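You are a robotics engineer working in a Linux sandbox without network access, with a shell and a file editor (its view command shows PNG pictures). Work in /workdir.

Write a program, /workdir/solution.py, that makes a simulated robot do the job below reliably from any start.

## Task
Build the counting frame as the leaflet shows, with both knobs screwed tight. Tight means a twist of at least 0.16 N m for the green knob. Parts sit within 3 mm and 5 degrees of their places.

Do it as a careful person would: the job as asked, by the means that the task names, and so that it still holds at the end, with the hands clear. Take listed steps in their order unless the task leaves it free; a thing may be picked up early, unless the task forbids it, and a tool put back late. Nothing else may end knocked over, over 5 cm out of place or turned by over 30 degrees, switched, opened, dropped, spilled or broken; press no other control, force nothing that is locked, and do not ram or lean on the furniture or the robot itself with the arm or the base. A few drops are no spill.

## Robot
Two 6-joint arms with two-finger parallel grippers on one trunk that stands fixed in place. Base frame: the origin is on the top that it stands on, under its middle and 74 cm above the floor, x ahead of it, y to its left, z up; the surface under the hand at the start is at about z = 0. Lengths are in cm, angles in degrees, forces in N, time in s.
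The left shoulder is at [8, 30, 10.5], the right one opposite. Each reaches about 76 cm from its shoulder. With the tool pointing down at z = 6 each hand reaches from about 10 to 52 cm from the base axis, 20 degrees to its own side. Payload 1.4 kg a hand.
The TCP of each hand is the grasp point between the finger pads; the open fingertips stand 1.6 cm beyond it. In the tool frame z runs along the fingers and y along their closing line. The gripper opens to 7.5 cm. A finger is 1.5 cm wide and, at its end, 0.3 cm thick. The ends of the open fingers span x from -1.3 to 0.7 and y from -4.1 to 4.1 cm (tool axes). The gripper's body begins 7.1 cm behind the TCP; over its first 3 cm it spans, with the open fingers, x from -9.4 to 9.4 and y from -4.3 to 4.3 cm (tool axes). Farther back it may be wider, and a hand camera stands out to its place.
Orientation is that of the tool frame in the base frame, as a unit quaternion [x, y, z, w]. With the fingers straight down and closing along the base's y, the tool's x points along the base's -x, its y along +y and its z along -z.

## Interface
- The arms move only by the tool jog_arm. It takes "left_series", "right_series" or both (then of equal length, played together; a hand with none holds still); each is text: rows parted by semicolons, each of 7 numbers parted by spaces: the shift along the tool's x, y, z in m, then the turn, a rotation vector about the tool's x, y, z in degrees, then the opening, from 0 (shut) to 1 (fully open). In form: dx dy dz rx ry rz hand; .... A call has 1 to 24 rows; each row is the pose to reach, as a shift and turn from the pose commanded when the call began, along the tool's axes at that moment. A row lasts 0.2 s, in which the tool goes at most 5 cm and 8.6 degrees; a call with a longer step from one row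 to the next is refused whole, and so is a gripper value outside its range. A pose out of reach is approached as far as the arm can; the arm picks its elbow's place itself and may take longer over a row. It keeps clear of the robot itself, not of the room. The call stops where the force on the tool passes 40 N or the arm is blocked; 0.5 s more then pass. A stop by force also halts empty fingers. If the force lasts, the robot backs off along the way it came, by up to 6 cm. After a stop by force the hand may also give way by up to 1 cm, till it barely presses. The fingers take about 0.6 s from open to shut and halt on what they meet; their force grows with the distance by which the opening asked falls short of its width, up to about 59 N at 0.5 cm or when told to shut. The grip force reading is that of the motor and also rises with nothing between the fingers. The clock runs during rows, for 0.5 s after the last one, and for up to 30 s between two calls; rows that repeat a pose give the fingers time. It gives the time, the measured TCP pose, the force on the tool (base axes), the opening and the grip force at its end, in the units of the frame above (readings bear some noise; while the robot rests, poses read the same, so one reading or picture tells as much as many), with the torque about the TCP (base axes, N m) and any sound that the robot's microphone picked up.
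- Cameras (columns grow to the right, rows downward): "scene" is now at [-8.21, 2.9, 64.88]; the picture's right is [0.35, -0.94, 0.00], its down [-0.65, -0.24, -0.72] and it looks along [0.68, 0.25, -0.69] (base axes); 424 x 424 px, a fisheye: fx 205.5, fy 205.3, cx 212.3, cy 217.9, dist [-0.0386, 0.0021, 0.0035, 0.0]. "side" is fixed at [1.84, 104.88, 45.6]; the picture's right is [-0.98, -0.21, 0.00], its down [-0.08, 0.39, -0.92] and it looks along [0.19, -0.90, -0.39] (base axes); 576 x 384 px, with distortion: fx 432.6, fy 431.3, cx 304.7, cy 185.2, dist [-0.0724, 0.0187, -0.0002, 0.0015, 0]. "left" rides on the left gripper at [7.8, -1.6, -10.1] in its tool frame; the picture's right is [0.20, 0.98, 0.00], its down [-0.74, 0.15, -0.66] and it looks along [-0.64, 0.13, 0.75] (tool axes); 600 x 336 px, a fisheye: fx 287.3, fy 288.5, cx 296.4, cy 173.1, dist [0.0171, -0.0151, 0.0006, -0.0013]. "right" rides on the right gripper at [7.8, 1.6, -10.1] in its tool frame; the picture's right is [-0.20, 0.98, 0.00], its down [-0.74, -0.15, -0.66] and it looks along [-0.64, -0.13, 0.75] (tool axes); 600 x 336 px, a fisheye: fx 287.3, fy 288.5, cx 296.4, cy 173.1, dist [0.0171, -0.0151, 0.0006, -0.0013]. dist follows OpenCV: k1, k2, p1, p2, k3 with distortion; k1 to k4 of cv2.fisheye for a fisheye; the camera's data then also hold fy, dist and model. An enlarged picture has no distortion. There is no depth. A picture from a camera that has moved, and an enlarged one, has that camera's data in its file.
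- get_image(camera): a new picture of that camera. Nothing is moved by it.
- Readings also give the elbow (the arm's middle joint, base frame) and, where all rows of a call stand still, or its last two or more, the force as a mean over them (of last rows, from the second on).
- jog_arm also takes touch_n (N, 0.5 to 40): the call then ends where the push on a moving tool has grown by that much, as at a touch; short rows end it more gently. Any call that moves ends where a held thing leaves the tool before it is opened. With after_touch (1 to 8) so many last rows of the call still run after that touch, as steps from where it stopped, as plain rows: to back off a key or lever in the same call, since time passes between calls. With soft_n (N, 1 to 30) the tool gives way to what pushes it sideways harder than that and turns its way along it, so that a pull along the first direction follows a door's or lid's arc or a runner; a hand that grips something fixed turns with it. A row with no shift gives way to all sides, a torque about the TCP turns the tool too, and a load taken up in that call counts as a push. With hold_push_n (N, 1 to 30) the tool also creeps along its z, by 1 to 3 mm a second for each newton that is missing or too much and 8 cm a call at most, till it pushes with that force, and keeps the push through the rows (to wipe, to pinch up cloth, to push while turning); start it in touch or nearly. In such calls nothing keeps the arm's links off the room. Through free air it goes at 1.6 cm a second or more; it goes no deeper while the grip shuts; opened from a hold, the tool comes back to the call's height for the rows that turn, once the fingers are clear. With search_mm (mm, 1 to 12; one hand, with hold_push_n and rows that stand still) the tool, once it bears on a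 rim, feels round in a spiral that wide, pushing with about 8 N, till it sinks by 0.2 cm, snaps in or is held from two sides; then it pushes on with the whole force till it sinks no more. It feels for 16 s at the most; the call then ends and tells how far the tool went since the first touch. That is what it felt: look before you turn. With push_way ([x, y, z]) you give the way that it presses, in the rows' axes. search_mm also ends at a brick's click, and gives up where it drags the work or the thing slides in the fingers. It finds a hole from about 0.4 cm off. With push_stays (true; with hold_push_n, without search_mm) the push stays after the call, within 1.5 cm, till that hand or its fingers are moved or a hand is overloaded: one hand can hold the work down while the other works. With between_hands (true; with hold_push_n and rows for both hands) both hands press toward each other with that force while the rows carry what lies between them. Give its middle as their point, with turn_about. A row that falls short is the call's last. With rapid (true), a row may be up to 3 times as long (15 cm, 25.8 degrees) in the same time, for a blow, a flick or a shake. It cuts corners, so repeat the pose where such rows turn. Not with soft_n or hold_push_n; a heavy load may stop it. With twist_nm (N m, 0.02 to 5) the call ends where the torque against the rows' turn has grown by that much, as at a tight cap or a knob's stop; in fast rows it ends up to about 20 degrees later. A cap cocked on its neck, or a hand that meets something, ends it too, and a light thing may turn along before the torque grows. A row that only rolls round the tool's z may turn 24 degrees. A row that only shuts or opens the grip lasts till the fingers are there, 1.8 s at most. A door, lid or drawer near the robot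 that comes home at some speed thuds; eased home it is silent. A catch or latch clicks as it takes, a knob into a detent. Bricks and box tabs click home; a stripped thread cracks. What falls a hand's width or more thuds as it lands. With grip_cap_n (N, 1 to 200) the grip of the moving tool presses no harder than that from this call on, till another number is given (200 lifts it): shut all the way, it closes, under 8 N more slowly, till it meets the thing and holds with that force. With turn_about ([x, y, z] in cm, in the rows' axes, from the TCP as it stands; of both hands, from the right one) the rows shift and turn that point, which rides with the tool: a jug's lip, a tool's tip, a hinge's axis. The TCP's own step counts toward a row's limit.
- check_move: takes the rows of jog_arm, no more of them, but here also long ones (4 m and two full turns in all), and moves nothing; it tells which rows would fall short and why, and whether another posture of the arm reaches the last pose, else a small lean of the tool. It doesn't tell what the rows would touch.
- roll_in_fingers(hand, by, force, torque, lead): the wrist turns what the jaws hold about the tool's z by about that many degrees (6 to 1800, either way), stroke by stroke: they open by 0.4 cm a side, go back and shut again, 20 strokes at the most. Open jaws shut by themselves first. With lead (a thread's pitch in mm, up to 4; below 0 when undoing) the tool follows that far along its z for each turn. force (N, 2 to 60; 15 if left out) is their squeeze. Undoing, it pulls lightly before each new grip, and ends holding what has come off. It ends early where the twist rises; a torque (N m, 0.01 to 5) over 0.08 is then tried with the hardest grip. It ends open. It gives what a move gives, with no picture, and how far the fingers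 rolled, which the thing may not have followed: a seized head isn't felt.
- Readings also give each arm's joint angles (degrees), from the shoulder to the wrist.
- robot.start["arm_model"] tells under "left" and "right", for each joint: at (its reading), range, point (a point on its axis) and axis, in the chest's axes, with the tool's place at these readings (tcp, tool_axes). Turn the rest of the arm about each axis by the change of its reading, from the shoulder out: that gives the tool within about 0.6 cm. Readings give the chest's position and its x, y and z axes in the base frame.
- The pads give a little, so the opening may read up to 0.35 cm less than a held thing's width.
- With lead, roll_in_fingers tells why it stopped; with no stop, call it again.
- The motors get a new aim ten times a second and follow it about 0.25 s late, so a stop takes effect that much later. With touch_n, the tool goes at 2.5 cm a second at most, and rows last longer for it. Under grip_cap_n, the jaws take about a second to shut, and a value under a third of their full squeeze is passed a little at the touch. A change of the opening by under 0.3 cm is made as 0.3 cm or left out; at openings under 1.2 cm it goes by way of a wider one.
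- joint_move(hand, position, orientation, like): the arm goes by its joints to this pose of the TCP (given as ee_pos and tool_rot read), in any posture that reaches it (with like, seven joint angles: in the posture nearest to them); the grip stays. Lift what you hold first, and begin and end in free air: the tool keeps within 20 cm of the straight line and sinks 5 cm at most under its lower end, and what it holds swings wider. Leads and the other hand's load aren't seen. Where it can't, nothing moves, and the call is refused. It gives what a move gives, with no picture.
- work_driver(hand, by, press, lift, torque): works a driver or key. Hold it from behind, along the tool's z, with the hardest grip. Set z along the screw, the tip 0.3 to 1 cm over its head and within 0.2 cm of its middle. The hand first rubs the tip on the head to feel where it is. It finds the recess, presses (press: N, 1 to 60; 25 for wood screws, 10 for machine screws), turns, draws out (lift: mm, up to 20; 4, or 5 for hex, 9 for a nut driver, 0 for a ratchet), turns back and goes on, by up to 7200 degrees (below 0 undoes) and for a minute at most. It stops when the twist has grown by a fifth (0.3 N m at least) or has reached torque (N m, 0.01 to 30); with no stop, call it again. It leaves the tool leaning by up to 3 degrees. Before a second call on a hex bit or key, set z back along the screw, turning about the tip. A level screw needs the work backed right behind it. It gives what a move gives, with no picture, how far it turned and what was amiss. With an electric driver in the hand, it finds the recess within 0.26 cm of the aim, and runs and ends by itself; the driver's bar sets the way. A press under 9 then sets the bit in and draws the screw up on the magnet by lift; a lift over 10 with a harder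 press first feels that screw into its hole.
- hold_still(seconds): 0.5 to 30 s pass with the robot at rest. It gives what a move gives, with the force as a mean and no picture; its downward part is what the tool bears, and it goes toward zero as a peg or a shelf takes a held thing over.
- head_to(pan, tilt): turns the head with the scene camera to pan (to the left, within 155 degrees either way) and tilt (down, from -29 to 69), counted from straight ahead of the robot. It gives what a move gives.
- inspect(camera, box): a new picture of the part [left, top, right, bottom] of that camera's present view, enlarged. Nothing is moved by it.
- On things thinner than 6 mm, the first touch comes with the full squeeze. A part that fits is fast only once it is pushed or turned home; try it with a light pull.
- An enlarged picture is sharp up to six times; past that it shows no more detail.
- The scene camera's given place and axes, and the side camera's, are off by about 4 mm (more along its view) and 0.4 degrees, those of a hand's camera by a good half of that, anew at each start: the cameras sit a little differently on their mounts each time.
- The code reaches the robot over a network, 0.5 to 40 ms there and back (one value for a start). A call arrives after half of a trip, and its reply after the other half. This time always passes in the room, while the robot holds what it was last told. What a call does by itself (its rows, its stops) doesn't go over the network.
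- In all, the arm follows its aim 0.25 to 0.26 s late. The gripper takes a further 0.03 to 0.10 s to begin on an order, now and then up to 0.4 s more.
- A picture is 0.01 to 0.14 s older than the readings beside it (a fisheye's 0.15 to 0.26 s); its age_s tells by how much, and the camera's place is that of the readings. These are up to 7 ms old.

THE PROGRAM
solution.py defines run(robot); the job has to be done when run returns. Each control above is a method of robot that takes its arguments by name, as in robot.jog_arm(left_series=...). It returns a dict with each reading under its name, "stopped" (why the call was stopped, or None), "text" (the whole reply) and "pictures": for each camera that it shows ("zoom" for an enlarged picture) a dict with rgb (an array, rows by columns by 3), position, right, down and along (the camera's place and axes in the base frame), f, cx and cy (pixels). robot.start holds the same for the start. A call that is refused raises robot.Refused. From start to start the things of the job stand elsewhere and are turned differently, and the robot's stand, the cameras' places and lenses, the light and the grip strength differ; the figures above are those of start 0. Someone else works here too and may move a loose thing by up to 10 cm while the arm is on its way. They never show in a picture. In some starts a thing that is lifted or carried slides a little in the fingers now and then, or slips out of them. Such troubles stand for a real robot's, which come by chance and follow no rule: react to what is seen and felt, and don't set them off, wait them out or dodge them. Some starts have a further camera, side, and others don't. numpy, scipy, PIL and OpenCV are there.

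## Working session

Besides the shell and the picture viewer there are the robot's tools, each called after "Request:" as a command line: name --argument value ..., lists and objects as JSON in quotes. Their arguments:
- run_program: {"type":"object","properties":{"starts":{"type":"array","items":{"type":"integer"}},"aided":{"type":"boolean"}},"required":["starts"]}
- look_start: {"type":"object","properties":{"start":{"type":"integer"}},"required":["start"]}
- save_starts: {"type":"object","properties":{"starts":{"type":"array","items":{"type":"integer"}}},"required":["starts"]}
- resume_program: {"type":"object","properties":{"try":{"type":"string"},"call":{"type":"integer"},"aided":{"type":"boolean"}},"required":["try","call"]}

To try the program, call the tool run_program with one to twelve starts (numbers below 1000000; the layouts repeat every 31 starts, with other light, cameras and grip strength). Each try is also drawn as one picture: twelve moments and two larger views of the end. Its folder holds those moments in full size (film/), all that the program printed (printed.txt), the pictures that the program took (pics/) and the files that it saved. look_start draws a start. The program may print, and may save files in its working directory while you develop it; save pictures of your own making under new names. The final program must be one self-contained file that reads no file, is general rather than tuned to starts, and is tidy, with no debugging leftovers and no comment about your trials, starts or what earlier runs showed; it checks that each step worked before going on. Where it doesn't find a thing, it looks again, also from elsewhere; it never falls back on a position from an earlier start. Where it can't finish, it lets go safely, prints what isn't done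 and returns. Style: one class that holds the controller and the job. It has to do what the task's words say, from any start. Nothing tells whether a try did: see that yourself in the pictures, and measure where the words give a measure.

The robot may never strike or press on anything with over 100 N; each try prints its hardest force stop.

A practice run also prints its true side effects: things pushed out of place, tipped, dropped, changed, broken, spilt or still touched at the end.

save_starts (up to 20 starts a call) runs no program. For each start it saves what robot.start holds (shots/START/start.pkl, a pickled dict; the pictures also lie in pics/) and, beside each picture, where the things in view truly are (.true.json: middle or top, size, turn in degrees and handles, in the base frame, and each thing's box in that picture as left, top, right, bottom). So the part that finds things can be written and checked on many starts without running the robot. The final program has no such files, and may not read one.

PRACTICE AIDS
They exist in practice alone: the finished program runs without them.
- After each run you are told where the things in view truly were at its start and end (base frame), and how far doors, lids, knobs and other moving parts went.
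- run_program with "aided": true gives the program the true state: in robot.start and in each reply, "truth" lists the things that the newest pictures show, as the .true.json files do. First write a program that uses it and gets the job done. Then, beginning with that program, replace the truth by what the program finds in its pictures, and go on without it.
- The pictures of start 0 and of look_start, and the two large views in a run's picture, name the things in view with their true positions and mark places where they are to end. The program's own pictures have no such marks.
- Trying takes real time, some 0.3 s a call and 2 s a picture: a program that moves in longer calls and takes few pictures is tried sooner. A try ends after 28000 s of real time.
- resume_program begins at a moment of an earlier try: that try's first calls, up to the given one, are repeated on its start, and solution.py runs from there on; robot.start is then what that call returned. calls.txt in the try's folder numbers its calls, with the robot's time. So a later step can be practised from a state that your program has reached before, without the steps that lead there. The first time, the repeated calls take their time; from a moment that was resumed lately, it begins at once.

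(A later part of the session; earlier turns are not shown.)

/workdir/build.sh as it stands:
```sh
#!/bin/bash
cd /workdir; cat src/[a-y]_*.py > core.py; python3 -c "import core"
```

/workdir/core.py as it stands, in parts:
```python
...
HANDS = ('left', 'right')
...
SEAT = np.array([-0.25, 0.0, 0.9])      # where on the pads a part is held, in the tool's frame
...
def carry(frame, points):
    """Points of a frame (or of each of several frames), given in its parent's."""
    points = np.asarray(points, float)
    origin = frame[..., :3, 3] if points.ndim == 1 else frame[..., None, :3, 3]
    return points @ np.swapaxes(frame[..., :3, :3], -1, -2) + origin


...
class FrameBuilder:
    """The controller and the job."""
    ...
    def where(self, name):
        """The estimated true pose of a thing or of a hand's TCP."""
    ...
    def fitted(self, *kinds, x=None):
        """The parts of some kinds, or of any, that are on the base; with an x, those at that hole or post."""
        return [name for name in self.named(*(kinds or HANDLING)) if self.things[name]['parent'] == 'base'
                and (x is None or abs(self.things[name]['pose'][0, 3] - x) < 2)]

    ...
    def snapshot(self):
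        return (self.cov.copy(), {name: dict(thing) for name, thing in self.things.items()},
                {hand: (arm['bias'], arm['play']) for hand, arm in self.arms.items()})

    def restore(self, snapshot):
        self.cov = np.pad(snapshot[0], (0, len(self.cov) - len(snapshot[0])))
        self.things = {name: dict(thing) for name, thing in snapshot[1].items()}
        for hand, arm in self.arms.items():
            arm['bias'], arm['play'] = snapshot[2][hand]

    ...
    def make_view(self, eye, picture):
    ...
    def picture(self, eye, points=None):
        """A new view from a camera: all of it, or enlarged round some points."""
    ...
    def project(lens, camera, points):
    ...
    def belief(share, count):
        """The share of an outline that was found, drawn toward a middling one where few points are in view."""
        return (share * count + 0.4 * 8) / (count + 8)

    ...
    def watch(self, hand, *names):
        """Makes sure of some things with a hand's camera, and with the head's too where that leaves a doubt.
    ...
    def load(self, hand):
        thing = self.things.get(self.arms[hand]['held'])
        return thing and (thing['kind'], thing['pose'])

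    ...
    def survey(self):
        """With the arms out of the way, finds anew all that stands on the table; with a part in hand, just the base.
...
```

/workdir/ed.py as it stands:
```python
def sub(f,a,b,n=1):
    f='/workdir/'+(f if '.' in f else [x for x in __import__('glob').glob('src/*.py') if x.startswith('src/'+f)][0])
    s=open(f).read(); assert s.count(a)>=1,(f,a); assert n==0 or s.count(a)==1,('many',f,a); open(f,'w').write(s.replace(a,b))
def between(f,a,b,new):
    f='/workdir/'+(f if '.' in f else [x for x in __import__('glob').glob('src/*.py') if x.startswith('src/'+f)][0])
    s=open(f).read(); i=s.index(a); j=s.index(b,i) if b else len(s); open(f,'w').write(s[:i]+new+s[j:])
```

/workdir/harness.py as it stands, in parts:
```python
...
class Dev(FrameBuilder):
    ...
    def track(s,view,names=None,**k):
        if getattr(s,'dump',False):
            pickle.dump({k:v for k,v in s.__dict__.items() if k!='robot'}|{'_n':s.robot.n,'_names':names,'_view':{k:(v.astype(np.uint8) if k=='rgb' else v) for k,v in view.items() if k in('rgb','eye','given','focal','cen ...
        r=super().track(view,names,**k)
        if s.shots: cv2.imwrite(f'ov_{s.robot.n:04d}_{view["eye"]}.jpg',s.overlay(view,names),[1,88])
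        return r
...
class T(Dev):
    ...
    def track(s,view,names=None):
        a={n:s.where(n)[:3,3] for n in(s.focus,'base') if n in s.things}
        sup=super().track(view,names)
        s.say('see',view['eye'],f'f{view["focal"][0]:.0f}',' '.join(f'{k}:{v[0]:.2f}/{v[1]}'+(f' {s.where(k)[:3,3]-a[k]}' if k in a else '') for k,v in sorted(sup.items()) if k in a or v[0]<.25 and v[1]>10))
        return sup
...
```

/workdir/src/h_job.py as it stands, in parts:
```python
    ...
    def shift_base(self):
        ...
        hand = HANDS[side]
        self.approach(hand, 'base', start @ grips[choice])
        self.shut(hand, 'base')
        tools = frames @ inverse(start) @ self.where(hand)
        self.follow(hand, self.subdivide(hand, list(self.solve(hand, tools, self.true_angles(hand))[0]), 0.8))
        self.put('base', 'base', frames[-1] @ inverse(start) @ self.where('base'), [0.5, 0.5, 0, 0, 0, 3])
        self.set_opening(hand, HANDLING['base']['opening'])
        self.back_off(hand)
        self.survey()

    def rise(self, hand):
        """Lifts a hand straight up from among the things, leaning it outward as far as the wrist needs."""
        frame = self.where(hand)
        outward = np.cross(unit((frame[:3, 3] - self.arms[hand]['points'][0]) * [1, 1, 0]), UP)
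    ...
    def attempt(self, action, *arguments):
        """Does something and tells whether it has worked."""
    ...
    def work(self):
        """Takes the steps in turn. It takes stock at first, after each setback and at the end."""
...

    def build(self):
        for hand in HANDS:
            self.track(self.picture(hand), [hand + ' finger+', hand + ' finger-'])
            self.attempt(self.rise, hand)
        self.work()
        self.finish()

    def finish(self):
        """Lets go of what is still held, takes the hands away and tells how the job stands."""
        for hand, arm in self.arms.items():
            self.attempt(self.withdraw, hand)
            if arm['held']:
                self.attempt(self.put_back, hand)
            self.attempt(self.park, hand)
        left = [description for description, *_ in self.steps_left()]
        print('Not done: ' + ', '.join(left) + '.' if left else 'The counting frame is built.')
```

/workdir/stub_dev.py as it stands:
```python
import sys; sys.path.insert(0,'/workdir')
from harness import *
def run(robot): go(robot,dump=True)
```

```bash
cd /workdir && grep -h "MOVED" runs/03[5-9]*/log.txt runs/040*/log.txt | cut -c1-260 | head -50; cat runs/039_start10/printed.txt | tail -20; ls runs/039_start10/*.txt runs/039_start10/*.json 2>/dev/null
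```

```text
  [206] confirm left ('yellow 1',) 0.63/38 | 0.72/38 [-0.01 -0.04  0.  ] MOVED yellow 1
  [133] confirm right ('red 1',) 0.64/32 | 0.76/32 [ 0.03  0.07 -0.  ] MOVED red 1
  [139] confirm right ('red 1',) 0.67/37 | 0.78/37 [0.02 0.05 0.  ] MOVED red 1
  [247] confirm right ('blue 4',) 0.57/37 | 0.78/37 [0.01 0.12 0.  ] MOVED blue 4
  [440] confirm scene ('knob 2',) 0.00/17 + 0.00/28 | 0.00/17 + 0.00/28 | 0.80/23 + 0.85/24 [-1.74 -8.36  0.  ] MOVED knob 2
  [630] confirm right ('knob 1', 'base') 0.46/27 0.75/104 | 0.59/29 0.75/104 | 0.46/27 0.76/104 [-0.14 -0.15  0.15] [ 0.05  0.05 -0.  ] MOVED knob 1
  [631] confirm scene ('knob 1', 'base') 0.00/0 0.46/175 + 0.47/27 0.75/103 | 0.00/0 0.46/175 + 0.58/28 0.75/103 | 0.00/0 0.46/175 + 0.58/30 0.75/103 | 0.00/0 0.46/175 + 0.47/27 0.75/103 | 0.00/0 0.46/175 + 0.47/27 0.75/103 [-0.15 -0.18  0.14] [0.01 0.   0.  ]
  [283] confirm right ('rod 1', 'base') 0.47/53 0.62/89 | 0.55/53 0.63/89 | 0.47/53 0.63/89 [-0.25 -0.56 -0.33] [ 0.01 -0.02 -0.  ] MOVED rod 1
  [284] confirm scene ('rod 1', 'base') 0.26/54 0.56/366 + 0.47/53 0.51/91 | 0.86/55 0.56/366 + 0.54/52 0.64/89 | 0.86/55 0.56/366 + 0.52/52 0.63/89 | 0.27/54 0.56/366 + 0.46/53 0.51/91 | 0.26/54 0.56/366 + 0.47/53 0.51/91 [-0.3  -0.64  0.29] [-0.01  0.   -0. 
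  [354] confirm right ('rod 1', 'base') 0.50/53 0.54/71 | 0.60/53 0.54/71 | 0.50/53 0.55/72 [-0.32 -0.6  -0.15] [ 0.   -0.01 -0.  ] MOVED rod 1
  [355] confirm scene ('rod 1', 'base') 0.23/52 0.57/365 + 0.50/53 0.44/83 | 0.83/54 0.56/366 + 0.60/53 0.55/71 | 0.83/54 0.57/366 + 0.56/53 0.54/71 | 0.23/52 0.56/365 + 0.50/53 0.44/83 | 0.23/52 0.57/365 + 0.50/53 0.44/83 [-0.49 -0.84 -0.02] [-0.02 -0.01 -0. 
  [371] confirm right ('rod 1', 'base') 0.31/53 0.44/61 | 0.55/54 0.44/61 | 0.31/53 0.44/61 [-0.08 -0.65  0.  ] [-0.    0.02 -0.  ] MOVED rod 1
  [372] confirm scene ('rod 1', 'base') 0.13/51 0.53/351 + 0.31/53 0.44/61 | 0.82/54 0.53/351 + 0.44/52 0.44/61 | 0.82/54 0.53/351 + 0.60/52 0.44/61 | 0.13/51 0.53/351 + 0.31/53 0.44/61 | 0.13/51 0.53/351 + 0.31/53 0.44/61 [-0.42 -1.12 -0.05] [ 0.02  0.02 -0. 
  [391] confirm right ('rod 1', 'base') 0.27/53 0.34/58 | 0.62/53 0.34/58 | 0.27/53 0.33/59 [-0.28 -0.84 -0.2 ] [0.05 0.02 0.  ] MOVED rod 1
  [392] confirm scene ('rod 1', 'base') 0.10/51 0.55/343 + 0.27/53 0.36/59 | 0.83/55 0.55/343 + 0.64/52 0.36/58 | 0.84/55 0.55/343 + 0.68/52 0.36/58 | 0.09/51 0.55/343 + 0.27/53 0.36/59 | 0.09/51 0.55/343 + 0.27/53 0.36/58 [-0.66 -1.39 -0.21] [0.03 0.03 0.  ] 
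  [427] confirm right ('rod 1', 'base') 0.30/53 0.28/57 | 0.67/53 0.28/57 | 0.30/53 0.29/57 [-0.14 -0.69 -0.22] [ 0.02  0.01 -0.  ] MOVED rod 1
  [428] confirm scene ('rod 1', 'base') 0.12/39 0.56/384 + 0.29/53 0.25/57 | 0.85/42 0.55/387 + 0.67/54 0.28/57 | 0.84/42 0.55/387 + 0.71/54 0.28/57 | 0.12/39 0.55/384 + 0.30/53 0.26/57 | 0.14/39 0.56/383 + 0.30/53 0.27/57 [-0.56 -1.3  -0.13] [-0.01 -0.02  0. 
  [478] confirm right ('rod 1', 'base') 0.27/54 0.25/54 | 0.74/55 0.25/54 | 0.27/54 0.27/54 [-0.29 -0.78 -0.07] [ 0.04  0.   -0.  ] MOVED rod 1
  [479] confirm scene ('rod 1', 'base') 0.13/39 0.54/374 + 0.27/54 0.21/54 | 0.89/42 0.54/371 + 0.73/54 0.25/54 | 0.89/42 0.54/371 + 0.71/53 0.25/54 | 0.13/39 0.54/374 + 0.27/54 0.20/54 | 0.13/39 0.54/374 + 0.27/54 0.20/54 [-0.87 -1.49 -0.1 ] [ 0.   -0.01  0. 
  [514] confirm right ('rod 1', 'base') 0.30/54 0.39/56 | 0.74/53 0.39/56 | 0.30/54 0.48/52 [-0.12 -0.5  -0.11] [0.   0.01 0.  ] MOVED rod 1
  [515] confirm scene ('rod 1', 'base') 0.11/49 0.54/290 + 0.31/54 0.35/55 | 0.86/54 0.54/291 + 0.53/54 0.39/56 | 0.84/55 0.54/293 + 0.61/53 0.36/54 | 0.13/49 0.55/289 + 0.31/54 0.33/55 | 0.14/49 0.55/289 + 0.31/54 0.33/55 [-0.6  -1.26 -0.31] [-0.02 -0.    0. 
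  [550] confirm right ('rod 1', 'base') 0.35/53 0.36/53 | 0.75/54 0.36/53 | 0.34/53 0.44/53 [-0.08 -0.42  0.05] [-0.02  0.01  0.  ] MOVED rod 1
  [551] confirm scene ('rod 1', 'base') 0.12/52 0.55/296 + 0.35/53 0.28/53 | 0.79/57 0.55/297 + 0.74/53 0.37/53 | 0.79/57 0.55/297 + 0.73/53 0.34/51 | 0.13/52 0.56/295 + 0.34/53 0.28/54 | 0.13/52 0.55/295 + 0.34/53 0.28/54 [-0.58 -1.16 -0.12] [ 0.03  0.02 -0. 
  [586] confirm right ('rod 1', 'base') 0.32/53 0.35/52 | 0.73/55 0.35/51 | 0.33/53 0.41/53 [-0.13 -0.5   0.12] [-0.02  0.   -0.  ] MOVED rod 1
  [587] confirm scene ('rod 1', 'base') 0.08/53 0.57/270 + 0.32/54 0.33/52 | 0.85/58 0.57/268 + 0.71/54 0.35/52 | 0.85/58 0.57/268 + 0.71/55 0.35/52 | 0.08/54 0.57/270 + 0.32/54 0.32/52 | 0.08/54 0.57/270 + 0.32/54 0.32/52 [-0.66 -1.19 -0.07] [-0.03 -0.01 -0. 
  [622] confirm right ('rod 1', 'base') 0.42/54 0.26/48 | 0.71/55 0.25/48 | 0.43/54 0.18/49 [-0.21 -0.54 -0.09] [-0.02 -0.01 -0.  ] MOVED rod 1
  [623] confirm scene ('rod 1', 'base') 0.14/43 0.56/281 + 0.42/55 0.23/48 | 0.84/44 0.56/281 + 0.69/55 0.25/48 | 0.84/44 0.56/281 + 0.70/54 0.25/48 | 0.14/43 0.57/281 + 0.42/55 0.23/48 | 0.14/43 0.57/281 + 0.42/55 0.23/48 [-0.55 -1.04 -0.15] [0.02 0.01 0.  ] 
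  [658] confirm right ('rod 1', 'base') 0.40/55 0.18/48 | 0.72/56 0.18/48 | 0.40/55 0.16/49 [-0.27 -0.68 -0.47] [-0.01 -0.02 -0.  ] MOVED rod 1
  [659] confirm scene ('rod 1', 'base') 0.07/42 0.54/266 + 0.40/55 0.14/48 | 0.71/46 0.54/262 + 0.73/55 0.17/48 | 0.71/46 0.54/262 + 0.73/54 0.17/48 | 0.07/42 0.54/265 + 0.40/55 0.14/48 | 0.07/42 0.54/265 + 0.40/55 0.14/48 [-0.6  -1.14  0.43] [ 0.    0.01 -0. 
  [711] confirm right ('rod 1', 'base') 0.31/55 0.14/45 | 0.68/56 0.14/45 | 0.30/55 0.16/47 [-0.51 -0.98 -0.2 ] [ 0.03 -0.03  0.  ] MOVED rod 1
  [712] confirm scene ('rod 1', 'base') 0.09/43 0.59/257 + 0.31/55 0.10/45 | 0.79/46 0.59/258 + 0.71/55 0.15/45 | 0.79/47 0.59/259 + 0.72/56 0.15/45 | 0.09/43 0.59/257 + 0.31/55 0.11/45 | 0.09/43 0.59/257 + 0.31/55 0.12/45 [-0.89 -1.3  -0.3 ] [ 0. -0. -0.] MOV
  [747] confirm right ('rod 1', 'base') 0.31/55 0.14/40 | 0.71/57 0.14/40 | 0.32/56 0.16/42 [-0.56 -1.06 -0.42] [-0.02 -0.02 -0.  ] MOVED rod 1
  [748] confirm scene ('rod 1', 'base') 0.12/42 0.58/227 + 0.34/56 0.11/40 | 0.79/45 0.58/229 + 0.69/58 0.13/40 | 0.81/46 0.58/230 + 0.68/58 0.14/40 | 0.12/42 0.58/227 + 0.33/56 0.11/40 | 0.12/42 0.58/227 + 0.33/56 0.11/40 [-0.59 -1.02 -0.24] [0.01 0.01 0.  ] 
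  [767] confirm right ('rod 1', 'base') 0.21/57 0.18/38 | 0.73/58 0.18/38 | 0.20/58 0.19/39 [-0.73 -1.3  -0.31] [-0.04 -0.05 -0.  ] MOVED rod 1
  [768] confirm scene ('rod 1', 'base') 0.15/42 0.57/210 + 0.20/57 0.14/39 | 0.76/45 0.57/210 + 0.66/58 0.14/38 | 0.76/45 0.57/210 + 0.64/59 0.14/38 | 0.16/42 0.57/210 + 0.21/57 0.14/39 | 0.14/42 0.57/210 + 0.20/57 0.14/39 [-0.54 -0.99 -0.26] [-0.03 -0.    0. 
  [505] confirm left ('rail', 'base') 0.55/149 0.90/24 | 0.64/149 0.90/24 | 0.55/149 0.91/24 [ 0.   -0.02  0.02] [-0.02  0.03  0.  ] MOVED rail
  [37] confirm right ('rod 1', 'base') 0.32/25 0.74/154 | 0.42/26 0.74/154 | 0.32/25 0.74/153 [-0.33 -0.67 -0.83] [ 0.02  0.03 -0.  ] MOVED rod 1
  [472] confirm left ('knob 2',) 0.44/29 | 0.58/29 [0.06 0.16 0.  ] MOVED knob 2
  [514] confirm left ('knob 2', 'base') 0.60/30 0.00/0 | 0.70/30 0.00/0 | 0.61/30 0.00/0 [0.09 0.05 0.16] [ 0.06 -0.06  0.  ] MOVED knob 2
  [572] confirm left ('knob 1', 'base') 0.44/29 0.83/103 | 0.55/29 0.83/103 | 0.45/29 0.82/103 [ 0.05 -0.01  0.03] [-0.04  0.02  0.  ] MOVED knob 1
  [160] confirm right ('red 1',) 0.62/32 | 0.77/32 [0.03 0.06 0.  ] MOVED red 1
  [166] confirm right ('red 1',) 0.59/37 | 0.73/37 [0.03 0.05 0.  ] MOVED red 1
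  [279] confirm right ('blue 2',) 0.69/32 | 0.80/32 [0.02 0.09 0.  ] MOVED blue 2
  [285] confirm right ('blue 2',) 0.62/37 | 0.75/37 [0.06 0.11 0.  ] MOVED blue 2
  [286] confirm scene ('blue 2',) 0.00/0 + 0.61/37 | 0.00/0 + 0.75/37 | 0.00/0 + 0.75/37 [0.05 0.11 0.  ] MOVED blue 2
  [455] confirm right ('rail', 'base') 0.34/150 0.91/26 | 0.60/148 0.91/26 | 0.35/150 0.91/26 [-0.09  0.03  0.06] [-0.   -0.03 -0.  ] MOVED rail
  [459] confirm scene ('rail', 'base') 0.53/224 0.61/248 + 0.35/150 0.86/26 | 0.57/230 0.61/249 + 0.59/150 0.91/26 | 0.57/231 0.61/249 + 0.61/148 0.90/28 | 0.53/224 0.61/248 + 0.35/150 0.86/26 | 0.53/224 0.61/248 + 0.35/150 0.86/26 [-0.01  0.09  0.01] [-0.01 -
  [549] confirm right ('knob 1', 'base') 0.44/28 0.77/88 | 0.56/28 0.77/88 | 0.46/28 0.77/88 [-0.05  0.03 -0.07] [-0.01  0.03  0.  ] MOVED knob 1
  [878] confirm scene ('base',) 0.07/200 + 0.22/100 | 0.54/189 + 0.52/103 | 0.54/189 + 0.52/103 [ 1.75 -2.57  0.  ] MOVED base
  [28] confirm left ('rod 3',) 0.50/65 | 0.58/61 [-0.94  1.15 -0.1 ] MOVED rod 3
The counting frame is built. [tighten(9.8,) @719]
real time 1879 calls 852 t 1484.0 [tighten(9.8,) @719]
runs/039_start10/calls.txt
runs/039_start10/log.txt
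runs/039_start10/printed.txt
```

```bash
cd /workdir && grep -n -B6 -A4 "slipped" runs/026_start0/printed.txt | cut -c1-200 | head -30; grep -c . runs/026_start0/calls.txt; for r in runs/03[2-9]*/ runs/040*/; do n=$(grep -c "thud" $r/log.txt 2>/dev/null); echo -n "${r:5:-1}:$n "; done
```

```text
218-     blue 2: true [27.0, 52.7, 1.8] yaw -93.0 tilt 0 | est-true [-0.11  0.16  0.  ] lean 0.0
219-     blue 3: true [27.0, 52.7, 1.8] yaw -93.0 tilt 0 | est-true [-4.25  6.09  0.  ] lean 0.0
220-     blue 4: true [14.3, 53.3, 1.8] yaw -93.0 tilt 0 | est-true [-0.19  0.08  0.  ] lean 0.0
221-     knob 1: true [16.0, 20.3, 1.2] yaw 100.0 tilt 0 | est-true [-0.08 -0.2   0.  ] lean 0.0
222-== start_knob(-9.8,) real 406: call 210 t=378.4
223-  [211] !! stopped in row 4 (left hand): the held thing left the tool; the commanded pose is now the measured one ['heard: thud, thud', 'stopped in row 4 (left hand): the held thing left the tool;
224:Looking again: the knob 2 has slipped out of the left hand.
225-  [218] see scene f206 base:0.08/73 [ 0.   -0.04  0.  ] rail:0.06/17
226-  [218] see scene f366 
227-  [218] see scene f451 
228-  [218] see scene f402 base:0.09/78 [-0.03 -0.05  0.  ] rail:0.04/13
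339
032_start12: 033_start12: 034_start12: 035_start12:5 035_start13:0 035_start14:6 035_start15:4 036_start11:3 036_start13:5 036_start2:0 036_start5:5 036_start7:6 036_start8:5 037_start8: 038_start8: 039_start10:5 039_start13:4 039_start16:0 039_start18:0 039_start19:4 039_start2:5 039_start20:3 039_start21:6 039_start22:0 039_start23:6 039_start25:6 039_start8:4 040_start16:0 040_start18:0 040_start2:0 040_start20:0 040_start21:0 040_start22:0 040_start23:0 040_start25:0 040_start26:0 040_start27:0 040_start29:0 040_start30:0 
```

```bash
cd /workdir && cat > t65.py <<'EOF'
from harness import *
import glob
class R: pass
rows=[]
for f in sorted(glob.glob('shots/*/start.pkl'),key=lambda f:int(f.split('/')[1])):
    r=R(); r.start=pickle.load(open(f,'rb')); b=FrameBuilder(r); out=f.split('/')[1]
    for h in HANDS:
        v=b.make_view(h,r.start['pictures'][h]); names=[h+' finger+',h+' finger-']; s=b.snapshot()
        p0=b.project(v,b.where(h+' eye'),carry(b.where(h),SEAT)[None])[0]
        sup=b.track(v,names); p1=b.project(v,b.where(h+' eye'),carry(b.where(h),SEAT)[None])[0]
        out+=f' | {np.round(p1-p0,1)} '+' '.join(f'{sup[n][0]:.2f}' for n in names)
    print(out)
EOF
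python3 t65.py
```

```text
0 | [-4.  -1.7] 0.49 0.67 | [-6.4  2.4] 0.85 0.80
1 | [0.1 2.7] 0.72 0.53 | [ 0.9 -0.7] 0.86 0.73
2 | [-0.4  1.5] 0.72 0.75 | [0.1 7.3] 0.38 0.69
3 | [-3.6 -1. ] 0.69 0.81 | [ 1.7 -6.4] 0.28 0.76
4 | [-2.7 -4. ] 0.73 0.47 | [-5.5 -2.9] 0.54 0.77
5 | [-1.6 -8.3] 0.78 0.56 | [-5.4 -5.4] 0.55 0.71
6 | [-0.2  1.7] 0.75 0.76 | [1.8 0.1] 0.86 0.78
7 | [-2.4  1.1] 0.74 0.84 | [-0.2  0.1] 0.49 0.73
8 | [ 2.1 -3.7] 0.68 0.86 | [-0.8 -3.5] 0.63 0.74
9 | [-1. -1.] 0.72 0.85 | [-3.1  3.8] 0.51 0.68
10 | [ 3.6 -1.3] 0.74 0.74 | [3.3 6.3] 0.85 0.79
11 | [ 2.6 -0.7] 0.77 0.80 | [ 3.  -0.3] 0.38 0.69
12 | [-2.7 -1.1] 0.73 0.79 | [-2.6  0.4] 0.74 0.68
13 | [ 3.5 -1. ] 0.43 0.79 | [ 1.6 -0.9] 0.35 0.72
14 | [-2.6 -3.1] 0.51 0.56 | [-7.8 -6. ] 0.38 0.72
15 | [1.5 1.4] 0.75 0.80 | [-0.7 -0.6] 0.43 0.77
16 | [0.3 0.1] 0.68 0.85 | [ 0.3 -0.6] 0.89 0.65
17 | [ 2.1 -2.4] 0.20 0.81 | [5.8 0.8] 0.13 0.67
18 | [7.9 4.6] 0.53 0.45 | [-0.7  3.5] 0.53 0.73
19 | [ 2.9 -1.6] 0.76 0.85 | [ 0.5 -2.5] 0.43 0.71
20 | [0.4 1.1] 0.69 0.83 | [-1.4 -3.4] 0.83 0.70
21 | [4.1 2.6] 0.74 0.72 | [ 0.3 -6.1] 0.48 0.71
22 | [-3.7  1.1] 0.58 0.61 | [-1.7 -1.8] 0.83 0.76
23 | [-1.1 -4. ] 0.73 0.87 | [-3.9  1. ] 0.31 0.73
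25 | [-4.2 -6. ] 0.67 0.86 | [-1.1  0.1] 0.63 0.75
26 | [-1.3 -4.6] 0.75 0.62 | [ 2.5 -2.5] 0.59 0.70
27 | [3.  1.4] 0.66 0.84 | [-2.3 -7.9] 0.86 0.69
28 | [-1.3 -5.8] 0.62 0.33 | [-1.9 -0.3] 0.84 0.73
29 | [-1.5 -2.7] 0.70 0.49 | [-1.5 -3. ] 0.70 0.75
30 | [ 4.  -0.2] 0.52 0.79 | [-6.  -6.8] 0.28 0.72
```

```bash
cd /workdir && cat > /tmp/e.py <<'EOF'
from ed import *
sub('h','''        self.survey()
        for hand, arm in self.arms.items():
            if arm['held']:
                self.watch(hand, arm['held'])
        if not self.fitted('rail')''','''        self.survey()
        if not self.fitted('rail')''')
between('h','    def build(self):','    def finish(self):','''    def calibrate(self, hand):
        """Parks a hand, and learns how its camera sits from the fingers' outlines before the backgrounds on the way."""
        fingers, views = [hand + ' finger+', hand + ' finger-'], [self.picture(hand)]
        for move in (self.rise, self.park):
            self.attempt(move, hand)
            views.append(self.picture(hand))
        before, best = self.snapshot(), (-1, None)
        for order in permutations(views):
            self.restore(before)
            score = sum(self.belief(*found) for view in order for found in self.track(view, fingers).values())
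            if score > best[0]:
                best = (score, self.snapshot())
        self.restore(best[1])

    def build(self):
        try:
            for hand in HANDS:
                self.calibrate(hand)
            self.work()
        finally:
            self.finish()

''')
EOF
cat ed.py; PYTHONPATH=. python3 /tmp/e.py; ./build.sh; grep -n "def build" -A8 src/h_job.py; grep -n "def finish" -B3 -A3 src/h_job.py; cp stub_dev.py solution.py
```

```text
def sub(f,a,b,n=1):
    f='/workdir/'+(f if '.' in f else [x for x in __import__('glob').glob('src/*.py') if x.startswith('src/'+f)][0])
    s=open(f).read(); assert s.count(a)>=1,(f,a); assert n==0 or s.count(a)==1,('many',f,a); open(f,'w').write(s.replace(a,b))
def between(f,a,b,new):
    f='/workdir/'+(f if '.' in f else [x for x in __import__('glob').glob('src/*.py') if x.startswith('src/'+f)][0])
    s=open(f).read(); i=s.index(a); j=s.index(b,i) if b else len(s); open(f,'w').write(s[:i]+new+s[j:])
282:    def build(self):
283-        try:
284-            for hand in HANDS:
285-                self.calibrate(hand)
286-            self.work()
287-        finally:
288-            self.finish()
289-
290-    def finish(self):
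287-        finally:
288-            self.finish()
289-
290:    def finish(self):
291-        """Lets go of what is still held, takes the hands away and tells how the job stands."""
292-        for hand, arm in self.arms.items():
293-            self.attempt(self.withdraw, hand)
```

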